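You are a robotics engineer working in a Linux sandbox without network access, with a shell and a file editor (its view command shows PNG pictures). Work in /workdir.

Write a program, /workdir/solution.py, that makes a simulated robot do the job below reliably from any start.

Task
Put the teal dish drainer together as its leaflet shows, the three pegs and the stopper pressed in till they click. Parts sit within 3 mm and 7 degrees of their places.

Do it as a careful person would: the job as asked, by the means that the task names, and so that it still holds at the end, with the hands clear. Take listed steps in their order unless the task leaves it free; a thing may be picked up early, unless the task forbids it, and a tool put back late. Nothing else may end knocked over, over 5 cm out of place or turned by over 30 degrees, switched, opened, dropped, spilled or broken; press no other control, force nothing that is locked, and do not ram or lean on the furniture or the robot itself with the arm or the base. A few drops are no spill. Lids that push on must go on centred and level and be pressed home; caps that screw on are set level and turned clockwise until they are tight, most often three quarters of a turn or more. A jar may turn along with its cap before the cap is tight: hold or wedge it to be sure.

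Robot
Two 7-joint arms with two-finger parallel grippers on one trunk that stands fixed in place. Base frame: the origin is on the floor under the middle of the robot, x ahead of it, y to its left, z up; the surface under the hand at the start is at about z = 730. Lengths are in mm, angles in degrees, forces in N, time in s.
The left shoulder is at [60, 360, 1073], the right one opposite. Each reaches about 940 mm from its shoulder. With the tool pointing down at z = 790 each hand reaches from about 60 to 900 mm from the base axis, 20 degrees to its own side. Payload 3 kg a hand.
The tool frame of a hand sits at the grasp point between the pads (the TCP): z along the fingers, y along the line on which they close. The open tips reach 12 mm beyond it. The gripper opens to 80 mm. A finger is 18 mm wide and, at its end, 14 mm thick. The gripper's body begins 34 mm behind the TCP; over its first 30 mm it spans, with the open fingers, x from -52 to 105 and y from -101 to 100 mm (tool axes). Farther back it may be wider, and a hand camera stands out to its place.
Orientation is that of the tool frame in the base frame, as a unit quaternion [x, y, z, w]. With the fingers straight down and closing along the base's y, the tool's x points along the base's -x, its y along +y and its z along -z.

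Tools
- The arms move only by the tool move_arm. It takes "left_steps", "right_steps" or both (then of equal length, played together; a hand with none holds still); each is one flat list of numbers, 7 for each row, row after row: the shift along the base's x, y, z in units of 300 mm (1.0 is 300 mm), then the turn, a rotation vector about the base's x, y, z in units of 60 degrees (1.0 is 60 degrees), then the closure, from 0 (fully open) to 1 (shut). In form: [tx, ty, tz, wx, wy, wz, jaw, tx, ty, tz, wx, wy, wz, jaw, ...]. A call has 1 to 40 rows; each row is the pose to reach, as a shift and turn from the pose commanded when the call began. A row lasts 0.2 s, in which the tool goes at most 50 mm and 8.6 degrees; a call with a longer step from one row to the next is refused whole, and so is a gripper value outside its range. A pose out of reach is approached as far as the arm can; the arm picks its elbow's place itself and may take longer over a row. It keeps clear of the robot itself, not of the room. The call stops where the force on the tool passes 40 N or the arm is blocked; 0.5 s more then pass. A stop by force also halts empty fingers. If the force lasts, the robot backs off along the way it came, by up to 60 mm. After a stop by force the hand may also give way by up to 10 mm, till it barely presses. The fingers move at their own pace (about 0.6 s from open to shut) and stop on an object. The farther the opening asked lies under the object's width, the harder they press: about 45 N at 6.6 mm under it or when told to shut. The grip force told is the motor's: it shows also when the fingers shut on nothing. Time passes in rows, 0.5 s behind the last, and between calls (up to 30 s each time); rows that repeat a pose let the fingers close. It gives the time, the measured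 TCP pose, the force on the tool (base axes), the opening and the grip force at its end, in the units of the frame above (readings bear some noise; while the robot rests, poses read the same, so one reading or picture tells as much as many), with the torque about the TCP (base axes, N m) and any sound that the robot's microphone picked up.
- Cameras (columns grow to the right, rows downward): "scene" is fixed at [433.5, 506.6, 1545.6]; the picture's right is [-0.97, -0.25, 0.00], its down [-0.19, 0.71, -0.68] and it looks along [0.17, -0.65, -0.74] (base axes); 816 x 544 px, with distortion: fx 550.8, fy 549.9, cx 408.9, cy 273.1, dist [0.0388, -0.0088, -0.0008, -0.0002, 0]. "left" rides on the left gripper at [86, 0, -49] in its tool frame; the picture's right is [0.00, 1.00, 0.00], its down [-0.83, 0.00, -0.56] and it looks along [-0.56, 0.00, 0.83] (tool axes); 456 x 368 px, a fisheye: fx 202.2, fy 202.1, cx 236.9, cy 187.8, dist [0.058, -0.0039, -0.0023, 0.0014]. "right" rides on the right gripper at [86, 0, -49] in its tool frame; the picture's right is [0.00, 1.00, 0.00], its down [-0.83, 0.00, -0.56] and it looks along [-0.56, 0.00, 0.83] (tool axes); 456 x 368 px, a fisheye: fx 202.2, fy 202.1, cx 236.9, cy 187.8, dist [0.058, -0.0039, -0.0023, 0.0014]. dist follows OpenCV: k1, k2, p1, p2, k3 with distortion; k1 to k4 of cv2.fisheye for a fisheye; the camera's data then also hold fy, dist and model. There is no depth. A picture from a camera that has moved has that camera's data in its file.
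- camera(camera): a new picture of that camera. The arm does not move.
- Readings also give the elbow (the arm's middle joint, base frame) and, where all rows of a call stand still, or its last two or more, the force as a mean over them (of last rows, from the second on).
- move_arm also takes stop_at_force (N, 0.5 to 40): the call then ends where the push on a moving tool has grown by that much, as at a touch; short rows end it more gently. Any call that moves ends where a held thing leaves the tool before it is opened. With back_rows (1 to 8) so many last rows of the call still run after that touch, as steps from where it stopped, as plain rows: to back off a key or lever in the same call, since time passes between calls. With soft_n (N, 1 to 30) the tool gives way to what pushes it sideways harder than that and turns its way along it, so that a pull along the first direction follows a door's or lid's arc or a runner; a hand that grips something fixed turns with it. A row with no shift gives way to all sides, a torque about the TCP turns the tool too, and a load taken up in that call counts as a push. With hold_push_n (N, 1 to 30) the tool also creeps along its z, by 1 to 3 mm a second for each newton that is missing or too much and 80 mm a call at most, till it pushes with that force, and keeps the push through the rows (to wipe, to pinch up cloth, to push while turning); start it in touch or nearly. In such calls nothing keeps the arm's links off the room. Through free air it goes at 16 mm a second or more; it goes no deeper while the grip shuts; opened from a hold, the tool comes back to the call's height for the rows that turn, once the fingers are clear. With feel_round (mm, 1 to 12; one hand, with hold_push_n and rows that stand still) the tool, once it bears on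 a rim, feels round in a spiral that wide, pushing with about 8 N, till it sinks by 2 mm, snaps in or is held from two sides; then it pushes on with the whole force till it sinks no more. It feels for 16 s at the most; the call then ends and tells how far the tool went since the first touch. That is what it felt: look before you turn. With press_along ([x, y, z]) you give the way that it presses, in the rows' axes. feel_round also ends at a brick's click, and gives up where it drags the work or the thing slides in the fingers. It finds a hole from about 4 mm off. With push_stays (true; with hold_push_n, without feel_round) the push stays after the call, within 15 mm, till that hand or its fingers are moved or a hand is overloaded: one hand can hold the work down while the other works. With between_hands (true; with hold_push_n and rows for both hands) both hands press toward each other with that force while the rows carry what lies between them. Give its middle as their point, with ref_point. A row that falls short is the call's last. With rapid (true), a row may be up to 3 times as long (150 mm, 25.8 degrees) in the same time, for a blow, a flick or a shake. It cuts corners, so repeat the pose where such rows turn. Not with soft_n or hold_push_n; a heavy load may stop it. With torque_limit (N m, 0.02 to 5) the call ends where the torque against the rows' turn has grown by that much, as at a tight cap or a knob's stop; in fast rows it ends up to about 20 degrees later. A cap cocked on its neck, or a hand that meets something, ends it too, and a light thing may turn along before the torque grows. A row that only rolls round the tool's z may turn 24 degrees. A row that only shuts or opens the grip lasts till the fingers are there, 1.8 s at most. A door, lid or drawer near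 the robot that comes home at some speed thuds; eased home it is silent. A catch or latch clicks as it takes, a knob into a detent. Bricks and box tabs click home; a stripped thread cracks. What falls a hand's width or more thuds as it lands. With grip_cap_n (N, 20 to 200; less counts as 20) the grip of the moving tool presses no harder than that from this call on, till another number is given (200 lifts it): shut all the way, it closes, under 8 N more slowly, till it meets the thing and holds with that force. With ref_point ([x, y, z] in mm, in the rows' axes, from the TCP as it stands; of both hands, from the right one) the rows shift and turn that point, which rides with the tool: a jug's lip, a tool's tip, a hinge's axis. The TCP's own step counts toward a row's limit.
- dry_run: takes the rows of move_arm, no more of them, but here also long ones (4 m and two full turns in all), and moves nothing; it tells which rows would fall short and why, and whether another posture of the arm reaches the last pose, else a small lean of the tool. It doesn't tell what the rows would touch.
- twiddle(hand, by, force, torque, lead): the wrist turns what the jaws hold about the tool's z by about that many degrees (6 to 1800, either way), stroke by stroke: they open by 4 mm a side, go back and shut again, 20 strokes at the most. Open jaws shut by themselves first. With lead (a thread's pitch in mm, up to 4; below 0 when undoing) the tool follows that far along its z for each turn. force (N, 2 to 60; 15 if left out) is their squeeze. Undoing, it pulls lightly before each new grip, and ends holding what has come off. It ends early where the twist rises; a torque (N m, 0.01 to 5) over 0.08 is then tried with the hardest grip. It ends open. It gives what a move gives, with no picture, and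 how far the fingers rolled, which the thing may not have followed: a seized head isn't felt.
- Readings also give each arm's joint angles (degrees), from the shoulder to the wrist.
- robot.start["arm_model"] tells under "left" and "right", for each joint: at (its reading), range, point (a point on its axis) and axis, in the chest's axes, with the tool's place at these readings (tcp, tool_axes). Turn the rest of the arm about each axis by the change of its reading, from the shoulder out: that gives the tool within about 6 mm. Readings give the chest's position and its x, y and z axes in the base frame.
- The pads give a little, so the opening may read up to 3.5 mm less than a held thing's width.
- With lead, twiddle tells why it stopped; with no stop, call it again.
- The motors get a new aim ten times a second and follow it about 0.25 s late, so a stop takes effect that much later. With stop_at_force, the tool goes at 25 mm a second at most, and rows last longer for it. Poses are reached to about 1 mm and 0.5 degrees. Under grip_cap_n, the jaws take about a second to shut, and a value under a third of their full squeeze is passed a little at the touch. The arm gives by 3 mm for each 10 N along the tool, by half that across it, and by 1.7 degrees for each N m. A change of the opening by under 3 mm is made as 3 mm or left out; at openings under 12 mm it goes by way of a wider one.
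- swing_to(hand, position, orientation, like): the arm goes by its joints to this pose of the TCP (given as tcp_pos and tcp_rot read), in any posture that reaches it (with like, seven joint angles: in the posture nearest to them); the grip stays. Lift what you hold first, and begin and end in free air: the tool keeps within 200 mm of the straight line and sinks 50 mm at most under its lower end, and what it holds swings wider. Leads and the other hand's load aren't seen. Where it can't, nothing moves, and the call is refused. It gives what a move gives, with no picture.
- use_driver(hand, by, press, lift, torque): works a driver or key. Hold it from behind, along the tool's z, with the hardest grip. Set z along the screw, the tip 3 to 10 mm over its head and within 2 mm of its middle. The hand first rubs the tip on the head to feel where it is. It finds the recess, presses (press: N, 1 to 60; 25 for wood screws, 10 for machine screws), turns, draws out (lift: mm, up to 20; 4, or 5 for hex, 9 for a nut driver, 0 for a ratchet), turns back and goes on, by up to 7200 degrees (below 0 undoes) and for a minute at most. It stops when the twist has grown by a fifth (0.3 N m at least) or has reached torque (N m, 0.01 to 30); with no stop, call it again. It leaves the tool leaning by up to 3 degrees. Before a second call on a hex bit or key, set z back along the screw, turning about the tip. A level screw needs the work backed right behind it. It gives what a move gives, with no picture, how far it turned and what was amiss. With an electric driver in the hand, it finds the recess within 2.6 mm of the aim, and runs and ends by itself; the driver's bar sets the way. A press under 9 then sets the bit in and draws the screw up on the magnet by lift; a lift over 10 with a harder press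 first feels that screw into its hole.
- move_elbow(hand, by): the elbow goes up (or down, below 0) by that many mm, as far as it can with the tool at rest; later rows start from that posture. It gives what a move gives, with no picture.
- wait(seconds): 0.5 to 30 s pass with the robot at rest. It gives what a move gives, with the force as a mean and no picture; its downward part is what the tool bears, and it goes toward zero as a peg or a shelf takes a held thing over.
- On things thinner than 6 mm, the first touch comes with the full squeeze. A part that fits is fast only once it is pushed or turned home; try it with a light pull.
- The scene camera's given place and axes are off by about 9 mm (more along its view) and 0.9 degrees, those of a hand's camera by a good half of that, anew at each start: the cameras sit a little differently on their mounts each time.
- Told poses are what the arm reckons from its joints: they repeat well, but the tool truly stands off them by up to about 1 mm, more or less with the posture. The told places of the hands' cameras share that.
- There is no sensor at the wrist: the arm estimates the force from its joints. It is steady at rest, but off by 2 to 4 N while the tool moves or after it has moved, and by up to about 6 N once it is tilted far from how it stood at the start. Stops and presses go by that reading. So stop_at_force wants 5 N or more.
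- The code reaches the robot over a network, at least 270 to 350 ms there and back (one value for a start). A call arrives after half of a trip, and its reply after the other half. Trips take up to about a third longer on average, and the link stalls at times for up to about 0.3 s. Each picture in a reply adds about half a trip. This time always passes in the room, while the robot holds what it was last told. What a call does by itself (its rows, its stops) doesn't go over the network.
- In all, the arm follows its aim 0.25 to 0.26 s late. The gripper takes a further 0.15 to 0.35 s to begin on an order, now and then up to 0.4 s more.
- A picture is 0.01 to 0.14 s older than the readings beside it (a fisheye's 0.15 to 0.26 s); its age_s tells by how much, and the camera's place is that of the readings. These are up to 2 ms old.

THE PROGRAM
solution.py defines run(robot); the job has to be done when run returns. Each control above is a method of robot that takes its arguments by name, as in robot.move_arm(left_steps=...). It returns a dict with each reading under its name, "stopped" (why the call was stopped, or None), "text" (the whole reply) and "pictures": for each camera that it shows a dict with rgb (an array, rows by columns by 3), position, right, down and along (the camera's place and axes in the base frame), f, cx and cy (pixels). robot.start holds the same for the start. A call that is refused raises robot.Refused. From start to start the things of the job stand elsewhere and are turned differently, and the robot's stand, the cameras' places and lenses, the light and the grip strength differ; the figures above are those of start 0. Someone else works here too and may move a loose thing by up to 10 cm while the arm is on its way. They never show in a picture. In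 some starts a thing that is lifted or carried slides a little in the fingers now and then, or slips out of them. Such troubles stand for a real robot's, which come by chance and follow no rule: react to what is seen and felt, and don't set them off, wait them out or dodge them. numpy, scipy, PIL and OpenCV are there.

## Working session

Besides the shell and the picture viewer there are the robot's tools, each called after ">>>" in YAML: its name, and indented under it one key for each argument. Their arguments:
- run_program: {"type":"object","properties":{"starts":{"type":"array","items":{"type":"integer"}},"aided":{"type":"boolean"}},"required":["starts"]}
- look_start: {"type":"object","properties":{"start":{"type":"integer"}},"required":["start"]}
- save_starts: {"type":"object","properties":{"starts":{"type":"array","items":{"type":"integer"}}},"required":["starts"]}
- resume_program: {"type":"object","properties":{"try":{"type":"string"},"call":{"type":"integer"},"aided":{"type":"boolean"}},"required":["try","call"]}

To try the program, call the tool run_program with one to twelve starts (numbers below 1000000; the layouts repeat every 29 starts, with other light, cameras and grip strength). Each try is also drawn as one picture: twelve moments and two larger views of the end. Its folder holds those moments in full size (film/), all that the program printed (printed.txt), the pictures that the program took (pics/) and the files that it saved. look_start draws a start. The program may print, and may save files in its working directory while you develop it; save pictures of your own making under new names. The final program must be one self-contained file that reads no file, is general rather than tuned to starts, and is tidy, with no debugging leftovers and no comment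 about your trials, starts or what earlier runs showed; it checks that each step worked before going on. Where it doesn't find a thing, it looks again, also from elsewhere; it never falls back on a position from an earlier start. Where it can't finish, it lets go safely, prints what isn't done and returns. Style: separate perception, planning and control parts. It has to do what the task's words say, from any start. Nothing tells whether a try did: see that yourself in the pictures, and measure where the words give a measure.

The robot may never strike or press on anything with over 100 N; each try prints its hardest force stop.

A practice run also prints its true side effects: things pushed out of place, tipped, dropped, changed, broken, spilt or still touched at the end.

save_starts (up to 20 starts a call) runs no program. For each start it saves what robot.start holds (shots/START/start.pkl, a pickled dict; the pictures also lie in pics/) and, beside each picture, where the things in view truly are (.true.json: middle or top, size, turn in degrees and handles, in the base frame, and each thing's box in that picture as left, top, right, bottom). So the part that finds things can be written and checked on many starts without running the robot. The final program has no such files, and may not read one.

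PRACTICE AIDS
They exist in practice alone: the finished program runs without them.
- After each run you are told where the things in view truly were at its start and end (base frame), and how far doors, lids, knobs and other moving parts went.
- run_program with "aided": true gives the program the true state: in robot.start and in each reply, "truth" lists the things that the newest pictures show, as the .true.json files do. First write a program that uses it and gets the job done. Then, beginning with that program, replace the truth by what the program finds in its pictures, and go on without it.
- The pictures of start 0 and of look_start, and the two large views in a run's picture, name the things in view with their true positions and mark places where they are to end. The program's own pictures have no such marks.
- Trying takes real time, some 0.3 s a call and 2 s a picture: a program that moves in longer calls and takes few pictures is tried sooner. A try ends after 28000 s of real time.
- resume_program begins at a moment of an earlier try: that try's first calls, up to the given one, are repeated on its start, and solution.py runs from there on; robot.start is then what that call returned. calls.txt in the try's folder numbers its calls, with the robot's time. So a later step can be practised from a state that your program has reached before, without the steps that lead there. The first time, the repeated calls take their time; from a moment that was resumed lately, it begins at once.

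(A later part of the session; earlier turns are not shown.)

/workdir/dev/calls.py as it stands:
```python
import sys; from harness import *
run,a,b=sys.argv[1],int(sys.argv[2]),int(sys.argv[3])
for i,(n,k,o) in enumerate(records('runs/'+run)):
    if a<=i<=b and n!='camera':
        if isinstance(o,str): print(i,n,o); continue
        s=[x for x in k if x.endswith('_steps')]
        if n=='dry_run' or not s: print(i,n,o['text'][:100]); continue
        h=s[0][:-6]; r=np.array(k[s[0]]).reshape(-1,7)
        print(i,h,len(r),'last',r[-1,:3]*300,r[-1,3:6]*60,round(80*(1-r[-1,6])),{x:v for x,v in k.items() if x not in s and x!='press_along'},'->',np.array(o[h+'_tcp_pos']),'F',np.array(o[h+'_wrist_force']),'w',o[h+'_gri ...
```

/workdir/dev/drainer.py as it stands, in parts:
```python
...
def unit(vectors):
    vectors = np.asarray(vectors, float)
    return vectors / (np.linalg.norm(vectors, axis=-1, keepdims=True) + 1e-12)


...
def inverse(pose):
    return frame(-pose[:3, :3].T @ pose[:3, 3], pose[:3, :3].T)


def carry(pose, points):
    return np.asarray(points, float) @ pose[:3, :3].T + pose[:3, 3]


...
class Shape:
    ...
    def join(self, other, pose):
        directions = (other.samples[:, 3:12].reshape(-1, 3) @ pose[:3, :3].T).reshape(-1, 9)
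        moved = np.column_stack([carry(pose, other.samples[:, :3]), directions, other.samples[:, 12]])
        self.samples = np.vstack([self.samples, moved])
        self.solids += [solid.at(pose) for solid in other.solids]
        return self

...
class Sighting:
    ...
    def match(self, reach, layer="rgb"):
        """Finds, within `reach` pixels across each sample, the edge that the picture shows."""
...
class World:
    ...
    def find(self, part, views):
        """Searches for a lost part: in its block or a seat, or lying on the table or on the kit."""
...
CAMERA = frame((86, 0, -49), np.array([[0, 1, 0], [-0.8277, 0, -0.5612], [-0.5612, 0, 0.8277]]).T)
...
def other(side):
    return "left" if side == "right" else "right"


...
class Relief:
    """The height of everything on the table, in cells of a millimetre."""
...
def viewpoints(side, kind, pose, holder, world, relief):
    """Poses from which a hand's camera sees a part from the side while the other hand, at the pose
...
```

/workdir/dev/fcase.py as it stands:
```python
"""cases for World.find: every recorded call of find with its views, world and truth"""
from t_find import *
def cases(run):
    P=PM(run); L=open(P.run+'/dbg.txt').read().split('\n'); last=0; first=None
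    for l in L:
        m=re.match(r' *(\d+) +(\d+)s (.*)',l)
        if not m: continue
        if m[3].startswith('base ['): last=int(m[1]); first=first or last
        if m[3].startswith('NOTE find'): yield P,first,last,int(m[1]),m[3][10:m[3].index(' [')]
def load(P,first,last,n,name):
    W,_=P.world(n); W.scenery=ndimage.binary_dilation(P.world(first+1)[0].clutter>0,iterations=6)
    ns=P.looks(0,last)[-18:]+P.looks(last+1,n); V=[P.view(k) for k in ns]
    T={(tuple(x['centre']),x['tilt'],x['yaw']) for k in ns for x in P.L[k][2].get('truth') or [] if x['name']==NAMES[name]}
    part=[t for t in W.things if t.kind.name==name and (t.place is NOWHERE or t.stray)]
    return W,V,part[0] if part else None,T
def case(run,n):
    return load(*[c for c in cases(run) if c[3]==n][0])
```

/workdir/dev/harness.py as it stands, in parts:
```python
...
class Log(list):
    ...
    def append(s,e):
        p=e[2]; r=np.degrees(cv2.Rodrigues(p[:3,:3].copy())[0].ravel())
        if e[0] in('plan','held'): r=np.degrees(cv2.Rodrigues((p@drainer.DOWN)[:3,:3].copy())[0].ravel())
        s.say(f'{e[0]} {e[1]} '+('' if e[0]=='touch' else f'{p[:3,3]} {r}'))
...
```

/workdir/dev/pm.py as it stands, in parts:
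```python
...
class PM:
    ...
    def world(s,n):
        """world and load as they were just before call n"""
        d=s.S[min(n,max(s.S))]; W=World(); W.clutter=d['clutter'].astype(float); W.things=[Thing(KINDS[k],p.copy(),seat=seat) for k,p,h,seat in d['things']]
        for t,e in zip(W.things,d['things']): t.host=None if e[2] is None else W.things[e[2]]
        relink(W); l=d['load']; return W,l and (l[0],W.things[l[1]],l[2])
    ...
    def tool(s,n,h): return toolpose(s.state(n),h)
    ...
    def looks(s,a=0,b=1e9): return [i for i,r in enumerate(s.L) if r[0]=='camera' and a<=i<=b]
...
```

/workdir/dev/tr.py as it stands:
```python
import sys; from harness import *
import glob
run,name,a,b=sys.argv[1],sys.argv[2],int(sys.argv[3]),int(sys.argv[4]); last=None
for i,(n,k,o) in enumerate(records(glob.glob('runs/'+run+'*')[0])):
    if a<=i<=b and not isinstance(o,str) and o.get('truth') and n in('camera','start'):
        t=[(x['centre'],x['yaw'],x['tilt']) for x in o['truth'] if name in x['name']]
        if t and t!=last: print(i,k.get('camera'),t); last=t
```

```bash
cd /workdir && ./py dev/tr.py 027_start254 "partition" 760 1490 | cut -c1-100 | awk '{printf "%s | ", $0}' | sed 's/\.0//g; s/left/l/g; s/right/r/g' | cut -c1-3000; echo; ./py dev/calls.py 027_start254 862 892 | cut -c1-170; ./py dev/calls.py 027_start254 448 453 | cut -c1-200;  ./py dev/calls.py 027_start254 557 560 | cut -c1-200; ./py dev/tr.py 027_start254 "peg" 340 680 | cut -c1-150 | head -8
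```

```text
761 r [([711, -331, 786], -92, 0)] | 777 l [([706, -225, 765], -87, 76)] | 882 r [([420, -58, 755], 2, 90)] | 892 r [([690, -136, 872], -87, 23)] | 901 r [([691, -147, 882], -86, 33)] | 910 r [([689, -147, 875], -85, 35)] | 915 r [([689, -148, 868], -86, 36)] | 926 r [([711, -316, 801], 87, 36)] | 932 r [([711, -318, 801], 88, 36)] | 938 r [([712, -315, 801], 88, 36)] | 939 l [([712, -315, 800], 88, 36)] | 944 r [([712, -314, 801], 87, 36)] | 950 r [([711, -315, 801], 88, 37)] | 956 r [([711, -316, 801], 88, 37)] | 962 r [([710, -315, 800], 88, 37)] | 968 r [([711, -313, 801], 89, 37)] | 974 r [([711, -312, 801], 88, 37)] | 986 r [([711, -312, 801], 90, 38)] | 999 l [([710, -342, 761], -54, 90)] | 1071 l [([420, -48, 755], 180, 90)] | 1080 l [([520, -33, 1037], 90, 45)] | 1093 r [([689, -138, 879], 93, 3)] | 1099 r [([688, -135, 879], 94, 3)] | 1105 r [([689, -137, 882], 94, 3)] | 1111 r [([688, -137, 878], 94, 3)] | 1117 r [([689, -137, 882], 94, 3)] | 1123 r [([687, -137, 882], 95, 4)] | 1129 r [([688, -137, 882], 93, 4)] | 1135 r [([686, -137, 882], 94, 3)] | 1141 r [([689, -137, 882], 94, 4)] | 1147 r [([687, -138, 882], 93, 3)] | 1148 l [([687, -137, 882], 93, 3)] | 1153 r [([688, -137, 882], 95, 3)] | 1154 l [([688, -137, 881], 95, 3)] | 1159 r [([688, -137, 882], 93, 3)] | 1165 r [([687, -138, 882], 96, 4)] | 1171 r [([686, -137, 882], 94, 3)] | 1182 r [([710, -329, 819], 90, 4)] | 1188 r [([710, -332, 819], 89, 4)] | 1194 r [([709, -331, 819], 89, 4)] | 1213 l [([711, -335, 786], 89, 0)] | 1265 r [([688, -142, 878], 94, 0)] | 1271 r [([687, -139, 883], 93, 1)] | 1282 r [([711, -335, 818], 89, 0)] | 1288 r [([710, -333, 818], 88, 0)] | 1294 r [([710, -333, 818], 87, 0)] | 1300 r [([709, -333, 818], 88, 0)] | 1313 l [([712, -334, 786], 88, 2)] | 1422 r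 [([688, -135, 878], 93, 0)] | 1428 r [([687, -134, 878], 94, 0)] | 1429 l [([687, -134, 877], 94, 0)] | 1438 r [([688, -134, 791], 94, 0)] | 

862 dry_run every row is in reach
863 right 18 last [ 256.4  172.8 -186.1] [ 12.  -11.6  90.1] 25 {} -> [ 706.  -257.3  864. ] F [-0.5  0.   0. ] w 25.5  
864 right 5 last [  0.3   0.5 -15.6] [-0.2 -0.3 -0.1] 25 {'stop_at_force': 7.0} -> [ 706.9 -257.   848.7] F [0.4 0.4 1. ] w 25.5  
866 right 7 last [ -0.8   0.6 -28.3] [ 0.4  0.1 -0.1] 25 {'stop_at_force': 7.0} -> [ 705.7 -256.1  819.8] F [-0.3  1.2  0.9] w 25.5  
867 right 14 last [  0.4  -0.3 -64.9] [-0.1  0.2 -0.1] 25 {'stop_at_force': 7.0} -> [ 706.5 -256.1  755.1] F [0.4 0.8 0.7] w 25.5  
868 right 5 last [0. 0. 0.] [0. 0. 0.] 0 {} -> [ 706.5 -256.2  755. ] F [0.5 0.6 0.7] w 2.5  
869 right 5 last [ 0.  0. 26.] [0. 0. 0.] 0 {} -> [ 705.9 -255.8  780.5] F [-0.5  0.9 -1.8] w 2.5  
870 dry_run every row is in reach
871 right 18 last [-285.7  177.    94.6] [ 0. -0. -0.] 0 {} -> [420.4 -78.9 876. ] F [ 0.7 -0.2 -0.6] w 2.5  
872 right 22 last [ -0.2   0.1 -87.9] [ 0.1 -0.1  0.1] 0 {'stop_at_force': 7.0} -> [420.4 -79.1 787.7] F [0.6 1.4 1.1] w 2.5  
873 right 10 last [ -0.2   0.3 -35.6] [-0.   0.1  0.1] 0 {'stop_at_force': 7.0} -> [420.3 -79.3 755. ] F [0.5 1.  2.5] w 2.5  stopped in row 10 (right hand): the force on
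874 right 8 last [0. 0. 0.] [0. 0. 0.] 0 {'hold_push_n': 2} -> [420.3 -79.2 755. ] F [0.3 1.9 1.4] w 2.5  
875 right 5 last [0. 0. 0.] [0. 0. 0.] 13 {} -> [420.2 -79.2 755. ] F [0.4 2.  1.5] w 12.5  
876 right 12 last [  0.    0.  108.4] [0. 0. 0.] 13 {} -> [419.7 -79.2 863.3] F [-0.2  1.3 -0.4] w 12.5  
877 right 19 last [  30.3 -350.8  186.7] [-12.3  11.6 -89.9] 13 {} -> [ 450.7 -429.9 1050.3] F [-0.7  0.6  0.6] w 12.5  
878 dry_run every row is in reach
879 right 22 last [ -29.5  402.  -163.7] [-46.8  50.6  76.7] 24 {} -> [420.7 -28.6 886.8] F [-0.4  0.1  0.5] w 23.5  
880 right 2 last [-0.9 20.8 -8.4] [-3.  -0.5  4.5] 24 {} -> [419.4  -7.1 878.1] F [ 0.1 -0.1  1.5] w 23.5  
881 right 7 last [  0.4  -0.7 -29.7] [ 0.2  0.1 -0.3] 24 {'stop_at_force': 7.0} -> [420.3  -7.8 848.8] F [-0.5 -0.6  3.3] w 23.5  
883 right 7 last [ -2.1   8.8 -28.4] [-0.3  0.2  0.5] 24 {'stop_at_force': 7.0} -> [418.2   0.8 819.9] F [-1.4  0.6  2.7] w 23.5  
884 right 10 last [ -0.    0.2 -44.9] [0.2 0.1 0.1] 24 {'stop_at_force': 7.0} -> [418.2   1.4 775.2] F [-0.4  0.7  2.3] w 23.5  
885 right 5 last [0. 0. 0.] [0. 0. 0.] 0 {} -> [418.2   1.3 775.2] F [-0.4  1.1  2. ] w 1.7  
886 right 5 last [ 0.  0. 26.] [0. 0. 0.] 0 {} -> [418.1   1.3 800.9] F [-1.3  0.3  1. ] w 1.7  
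887 right 19 last [ 270.9 -135.7  150. ] [75.9  2.2  1.5] 0 {} -> [ 689.1 -135.1  951.2] F [ 0.3 -0.4 -0.5] w 1.7  
888 right 8 last [ -0.1   0.7 -30.8] [-0.1  0.2  0.4] 0 {'stop_at_force': 7.0} -> [ 689.3 -133.   922.4] F [ 0.3 -0.3  1.1] w 1.7  stopped in row 8 (right hand): the forc
889 right 3 last [ 0.  0. 12.] [0. 0. 0.] 0 {} -> [ 689.2 -133.   934.5] F [ 0.7 -0.4 -1. ] w 1.7  
890 dry_run every row is in reach
891 left 21 last [ 272.  -438.8  -28.9] [ -22.8  -17.6 -103.3] 80 {} -> [ 722.4   -8.9 1021.6] F [0.1 2.1 1. ] w 79.7  
448 dry_run every row is in reach
449 right 17 last [ 229.6  270.9 -174. ] [-21.8  24.2  70.8] 26 {} -> [ 679.7 -159.3  876.4] F [-0.5  1.5  0.9] w 26.3  
450 right 14 last [ -0.4  -0.5 -60.3] [0.2 0.1 0. ] 26 {'stop_at_force': 7.0} -> [ 679.4 -160.2  816.3] F [0.2 0.  0.8] w 26.3  
452 right 7 last [ -0.3   0.5 -28.2] [ 0.1 -0.   0.1] 26 {'stop_at_force': 7.0} -> [ 679.1 -159.6  787.7] F [-0.5  1.   2.3] w 26.3  
453 right 8 last [ -0.   -0.1 -32.3] [ 0.1 -0.   0.1] 26 {'stop_at_force': 7.0} -> [ 679.3 -159.8  760.8] F [-0.7  1.1  4. ] w 26.5  stopped in row 8 (right hand): the force on the tool changed
557 right 13 last [  0.2  -0.3 -59.4] [ 0.  -0.1 -0. ] 36 {'stop_at_force': 7.0} -> [ 683.4 -144.9  815.1] F [0.9 0.4 2.7] w 36.5  
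559 right 7 last [  0.3   0.8 -27.8] [ 0.1  0.1 -0.2] 36 {'stop_at_force': 7.0} -> [ 683.8 -143.8  787.5] F [-0.4  0.7  2.8] w 36.5  
560 right 9 last [ -0.1  -0.3 -36.5] [ 0.   0.1 -0.1] 36 {'stop_at_force': 7.0} -> [ 683.8 -143.9  756. ] F [0.7 0.  2.2] w 36.5  stopped in row 9 (right hand): the force on the tool changed
346 left [([682.0, -149.0, 751.0], -52.0, 79), ([557.0, 0.0, 785.0], -87.0, 0), ([553.0, 72.0, 785.0], -87.0, 0)]
363 right [([682.0, -149.0, 751.0], -52.0, 79), ([557.0, 0.0, 785.0], -87.0, 0), ([553.0, 72.0, 785.0], -87.0, 0), ([840.0, -187.0, 740.0], -93.0, 0)]
368 left [([682.0, -149.0, 751.0], -52.0, 79), ([557.0, 0.0, 785.0], -87.0, 0), ([553.0, 72.0, 785.0], -87.0, 0)]
370 left [([682.0, -149.0, 751.0], -52.0, 79), ([557.0, 0.0, 785.0], -87.0, 0), ([553.0, 72.0, 785.0], -87.0, 0), ([840.0, -187.0, 740.0], -93.0, 0)]
372 left [([682.0, -149.0, 751.0], -52.0, 79), ([557.0, 0.0, 785.0], -87.0, 0), ([553.0, 72.0, 785.0], -87.0, 0)]
374 left [([682.0, -149.0, 751.0], -52.0, 79), ([557.0, 0.0, 785.0], -87.0, 0), ([553.0, 72.0, 785.0], -87.0, 0), ([840.0, -187.0, 740.0], -93.0, 0)]
379 right [([682.0, -149.0, 751.0], -52.0, 79), ([557.0, 0.0, 785.0], -87.0, 0), ([553.0, 72.0, 785.0], -87.0, 0)]
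381 right [([682.0, -149.0, 751.0], -52.0, 79), ([557.0, 0.0, 785.0], -87.0, 0), ([553.0, 72.0, 785.0], -87.0, 0), ([840.0, -187.0, 740.0], -93.0, 0)]
```

```bash
cd /workdir && export OMP_NUM_THREADS=1 && grep -H "is not where it was" runs/0*/dbg.txt | sed 's/runs\///; s/\/dbg.txt//; s/PRINT Looking again, as the//; s/ is not where it was.//' | tr -s ' ' | tr '\n' ';'; echo; cat > /tmp/dh.py <<'E'
import glob,re,numpy as np
rows=[]
for f in glob.glob('/workdir/runs/02[57]_start*/dbg.txt'):
    A=[];kind=None;k=0
    for l in open(f):
        m=re.match(r' *(\d+) +(\d+)s (.*)',l)
        if not m: continue
        r=m[3]
        if r.startswith('plan'):
            n=re.findall(r"'(.*?)'",r)[0]; k=0
            if n[0].islower(): kind=n
            elif n=='RESCUE': kind='R'
        if r.startswith('dheld'):
            A.append(r)
            if len(A)==3:
                v=[float(x.split()[1]) for x in A]; rows.append((kind,f[15:17]+f[-11:-8],m[1],k,v[2]-max(v[0],v[1]-.05),v,re.sub(' +',' ',A[2][10:]))); A=[]; k+=1
for kind in sorted({r[0] for r in rows}):
    d=np.array([r[4] for r in rows if r[0]==kind]); print(kind,len(d),np.quantile(d,[.5,.9,.97,1]).round(2))
for r in rows:
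    if r[4]>.1 and r[1]!='27248': print(*r[:4],round(r[4],2),*r[5:])
E
python3 /tmp/dh.py | cut -c1-140
```

```text
017_start119: 101 251s PRINT Trouble: the rail is not where it was;022_start102: 376 882s brush pot;022_start136: 139 337s rail;022_start148: 410 998s brush pot;023_start117: 165 437s rail;023_start121: 107 287s stopper;023_start121: 196 532s stopper;023_start125: 46 127s stopper;023_start138: 624 1612s peg;024_start154: 49 134s stopper;024_start161: 439 1077s cutlery cup;024_start169: 557 1409s peg;027_start233: 574 1420s cutlery cup;027_start254:1356 3204s partition;
R 23 [0.01 0.04 0.07 0.1 ]
brush pot 16 [0.   0.01 0.01 0.01]
cutlery cup 28 [0.   0.01 0.01 0.02]
divider 202 [0.   0.01 0.03 0.04]
partition 43 [0.01 0.09 0.1  0.18]
peg 45 [0.01 0.02 0.05 0.1 ]
rail 36 [0.   0.01 0.01 0.01]
stopper 22 [-0.03  0.05  0.13  0.13]
partition 27254 893 0 0.18 [0.38, 0.5, 0.63]  [-9.6 0.5 19.9] [ 0.8 21.2 0.6]
stopper 27236 398 0 0.13 [0.23, 0.27, 0.36]  [11.7 -0.3 6.9] [ 0.2 14.3 -0. ]
stopper 27236 672 0 0.13 [0.22, 0.31, 0.39]  [10.9 -0.3 8.5] [ 0. 12. 0.]
peg 27220 356 0 0.1 [0.55, 0.75, 0.8] [-1.4 0.3 17.4] [-0.6 2.7 0. ]
```

```bash
cd /workdir && cat >> /tmp/dh.py <<'E'
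print()
for r in rows:
    if r[4]>.025 and r[4]<=.1 and r[1]!='27248' and r[0]!='stopper': print(*r[:4],round(r[4],2),*r[5:])
E
python3 /tmp/dh.py | tail -n +13 | cut -c1-140
```

```text
partition 27254 902 1 0.1 [0.41, 0.52, 0.57]  [-2.7 0. 24.3] [ 0.9 22.7 0.7]
partition 27254 911 2 0.06 [0.38, 0.36, 0.44]  [-1.2 0.1 18.7] [ 0.5 14.4 -0. ]
partition 27254 916 3 0.09 [0.4, 0.43, 0.49]  [-4.5 0.3 19.6] [ 0.9 16.5 0. ]
partition 27254 969 11 0.04 [0.64, 0.64, 0.68]  [-8.7 -0.2 10. ] [ 1.6 -7.9 -0.1]
R 27254 1130 6 0.04 [0.57, 0.61, 0.61]  [-5.6 -0. 0.1] [-0.3 9.7 0.3]
R 27254 1148 9 0.03 [0.57, 0.6, 0.6] [-4.3 0.1 0.4] [-0.1 9. 0. ]
R 27254 1154 10 0.04 [0.61, 0.61, 0.65]  [-1.4 0.3 -0.4] [ 0. 6.3 -0.4]
R 27254 1160 11 0.03 [0.6, 0.6, 0.63]  [-0.7 -0.1 -0. ] [-0.2 8.7 0.8]
R 27254 1166 12 0.03 [0.61, 0.64, 0.64]  [-1.2 0.2 0.2] [-0. 6.6 0.2]
R 27254 1189 15 0.04 [0.59, 0.59, 0.63]  [ 0.8 0.1 -0.7] [0.2 4. 0.2]
partition 27254 1266 0 0.05 [0.55, 0.55, 0.6] [1.2 0.1 0.8] [-0.1 4.4 -0.2]
partition 27254 1272 1 0.1 [0.53, 0.54, 0.63]  [ 7.2 0.1 -0.7] [ 0.2 -0.1 0.4]
partition 27254 1283 2 0.05 [0.58, 0.57, 0.63]  [5.1 0.1 0.1] [ 0.2 -0.1 0.1]
partition 27254 1289 3 0.08 [0.57, 0.6, 0.65]  [4.6 0.3 1.3] [-0. 1.9 0.1]
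partition 27254 1295 4 0.09 [0.62, 0.64, 0.71]  [5.2 0.3 0.5] [ 0.1 1.4 -0. ]
partition 27254 1301 5 0.08 [0.57, 0.57, 0.65]  [ 5. 0.2 -0. ] [-0. 0.5 -0.1]
R 27240 178 0 0.05 [0.52, 0.82, 0.82]  [ 1.3 -0.2 2.1] [-0.2 0. 0.2]
divider 25195 209 0 0.03 [0.69, 0.7, 0.72]  [ 0.4 0.1 -0.7] [0. 0.6 0. ]
R 27233 504 0 0.1 [0.53, 0.65, 0.7] [-3.1 0.5 2.8] [ 0.1 1. -0. ]
divider 27220 279 0 0.03 [0.71, 0.73, 0.74]  [-0.5 0.3 -1.5] [-0.2 -0.4 0.3]
divider 27215 234 0 0.03 [0.7, 0.7, 0.73]  [ 1.6 -0.2 0.8] [-0.4 -2.3 -0.4]
divider 27215 286 0 0.03 [0.67, 0.67, 0.7] [ 1.7 -0.5 0.9] [-0.4 -0.5 -0.3]
peg 27215 412 0 0.07 [0.44, 0.65, 0.67]  [ 4.4 0.4 11.9] [-0.1 -0.6 0. ]
```

```bash
cd /workdir && export OMP_NUM_THREADS=1 && ./py dev/pm.py 027_start254 load 3 1093-1094 1129-1130 1265-1266 1271-1272
```

```text
(no output)
```

View /workdir/v/pm.png

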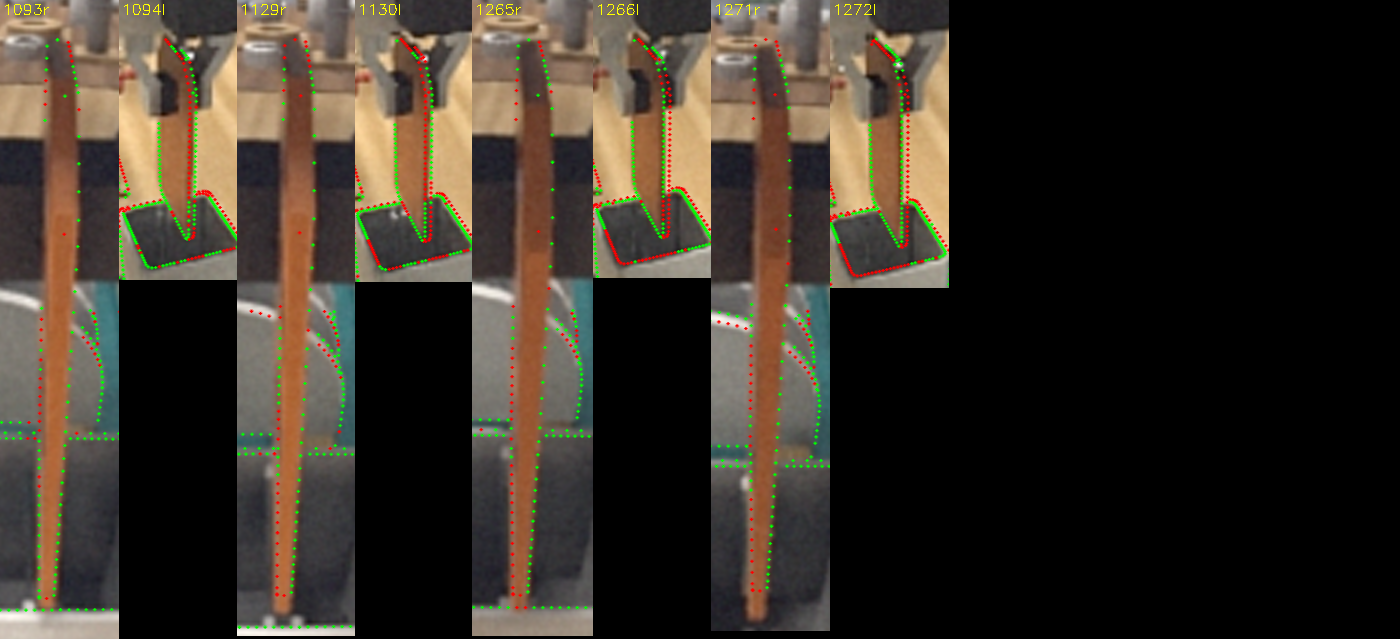

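```bash
cd /workdir && export OMP_NUM_THREADS=1 && cat > dev/t_obs.py <<'E'
"""how sideways the observer looked, in recorded runs; and what is on offer"""
from pm import *
import re
for run in sys.argv[1:]:
  for d in sorted(glob.glob('/workdir/runs/'+run+'*')):
    P=PM(d.split('/')[-1]); o=d[-3:]; lastpart=None
    for n in P.looks():
        if n+1 in P.S and P.L[n+1][0]=='camera' and P.S[n]['load']:
            W,l=P.world(n); side,part,grip=l; key=W.things.index(part)
            if key==lastpart: continue
            lastpart=key; holder=P.tool(n,side); pose=holder@inverse(grip); mid=carry(pose,(0,0,.4*part.kind.height))
            sw=lambda tool: abs(unit(((tool@CAMERA)[:3,3]-mid)[:2])@holder[:2,1])
            o+=f' {part.kind.name[:3]} {sw(P.tool(n,other(side))):.1f}'
            if sw(P.tool(n,other(side)))<.6:
                rel=Relief(W); vs=viewpoints(other(side),part.kind,pose,holder,W,rel); o+='('+','.join(f'{sw(t):.1f}' for t in vs[:4])+f' max {max(map(sw,vs),default=0):.1f})'
    print(o.replace('0.','.'),flush=True)
E
./py dev/t_obs.py 025 027_start254
```

```text
176 sto .8 rai 1.0 rai 1.0 div .8 div .8 div .8 div .8 div .8 peg .8 peg .8 peg .6 bru .8 cut .8 par .8
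179 sto .9 rai .5(.5,.3,.3,.3 max .5) rai .5(.5,.7,.5,.5 max .7) div .9 div .9 div .9 div .9 div .9 peg .9 peg .9 peg .7 bru .9 cut .9 par .5(.5,.3,.0,.3 max .5)
181 sto .5(.5,.7,.5,.2 max .7) rai 1.0 rai 1.0 div .9 div .7 div .7 div .7 div .8 peg .9 peg .5(.5,.7,.7,.5 max .7) peg .7 bru 1.0 cut .8 par .8
183 sto .8 rai .6 rai .6 div .9 div .8 div .8 div .8 div .8 peg .6 peg .6 peg .6 bru .8 cut .9 par .8
184 sto .8 rai 1.0 rai 1.0 div .5(.5,.9,.7,.5 max .9) div .6(.6,.8,.9,.6 max .9) div .6(.5,.7,.9,.5 max .9) div .6(.6,.7,.9,.6 max .9) div .6(.6,.7,.9,.6 max .9) peg .8 peg .8 peg .9 bru 1.0 cut .7 par .8
192 sto .8 rai .6 rai 1.0 div .8 div .8 div .8 div .4(.4,.1,.1,.6 max .6) div .1(.1,.1,.6,.4 max .6) peg .6 peg .8 peg .8 bru .9 cut .8 par .8
195 sto .7 rai .9 rai 1.0 div .7 div .7 div .7 div .7 div .7 peg .9 peg .9 peg .7 bru .9 cut .5(.5,.7,.3,.2 max .7) par .9
198 sto .7 rai .7 rai .9 div .7 div .9 div .7 div .7 div .7 peg .9 peg .7 peg .7 bru .9 cut .9 par .7
199 sto .6(.6,.8,.4,.6 max 1.0) rai 1.0 rai 1.0 div .8 div .8 div .6 div .6 div .6 peg .6(.6,.8,.6,.4 max .8) peg .8 peg .8 bru .8 cut .8 par .8
254 sto .8 rai .3(.3,.5,.5,.2 max .5) rai .7 div .9 div .9 div .9 div .9 div .9 peg .8 peg .8 peg .1(.8,.9,.8,.8 max .9) bru .3(.3,.7,.5,.2 max .7) cut 1.0 par .3(.3,.7,.3,.2 max .7)
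```

```bash
cd /workdir && export OMP_NUM_THREADS=1 && cat > /tmp/p.py <<'E'
from fcase import *
import cProfile,pstats
W,V,part,T=case('027_start236',264); drainer.DEBUG=D=[]
cProfile.run('W.find(part,V)','/tmp/prof'); pstats.Stats('/tmp/prof').sort_stats('cumtime').print_stats(16)
E
./py /tmp/p.py | cut -c1-140 | tail -20
```

```text
   ncalls  tottime  percall  cumtime  percall filename:lineno(function)
        1    0.000    0.000   52.951   52.951 {built-in method builtins.exec}
        1    0.000    0.000   52.950   52.950 <string>:1(<module>)
        1    0.001    0.001   52.950   52.950 /workdir/dev/drainer.py:1146(find)
    10728    0.149    0.000   43.676    0.004 /workdir/dev/drainer.py:533(hidden)
   109398    0.314    0.000   41.585    0.000 /workdir/dev/drainer.py:270(hides)
   359820   17.257    0.000   41.227    0.000 /workdir/dev/drainer.py:181(hides)
     1692    0.093    0.000   39.602    0.023 /workdir/dev/drainer.py:799(shows)
     4518    0.277    0.000   37.606    0.008 /workdir/dev/drainer.py:572(sees)
       62    0.015    0.000   32.124    0.518 /workdir/dev/drainer.py:804(tinted)
        3    0.091    0.030   29.617    9.872 /workdir/dev/drainer.py:951(embed)
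  1556814   21.215    0.000   21.215    0.000 {method 'reduce' of 'numpy.ufunc' objects}
       38    0.001    0.000   12.118    0.319 /workdir/dev/drainer.py:1150(fitted)
       12    0.131    0.011   11.131    0.928 /workdir/dev/drainer.py:813(layer)
28643/6773    0.009    0.000    9.444    0.001 {built-in method builtins.sorted}
        2    0.000    0.000    8.756    4.378 /workdir/dev/drainer.py:1156(best_of)
```

```bash
cd /workdir && ls && wc -l src/*.py solution.py && cmp solution.py sol_026.py && echo same
```

```text
build.py
dev
pics
py
runs
shots
sol_026.py
solution.py
src
src_v1
src_v2
src_v3
src_v4
src_v5
src_v6
start0
v
worlds
   285 src/a_head.py
   222 src/b_models.py
   229 src/c_vision.py
   518 src/d_world.py
   550 src/e_plan.py
   123 src/f_rig.py
   467 src/g_job.py
  2374 solution.py
  4768 total
same
```

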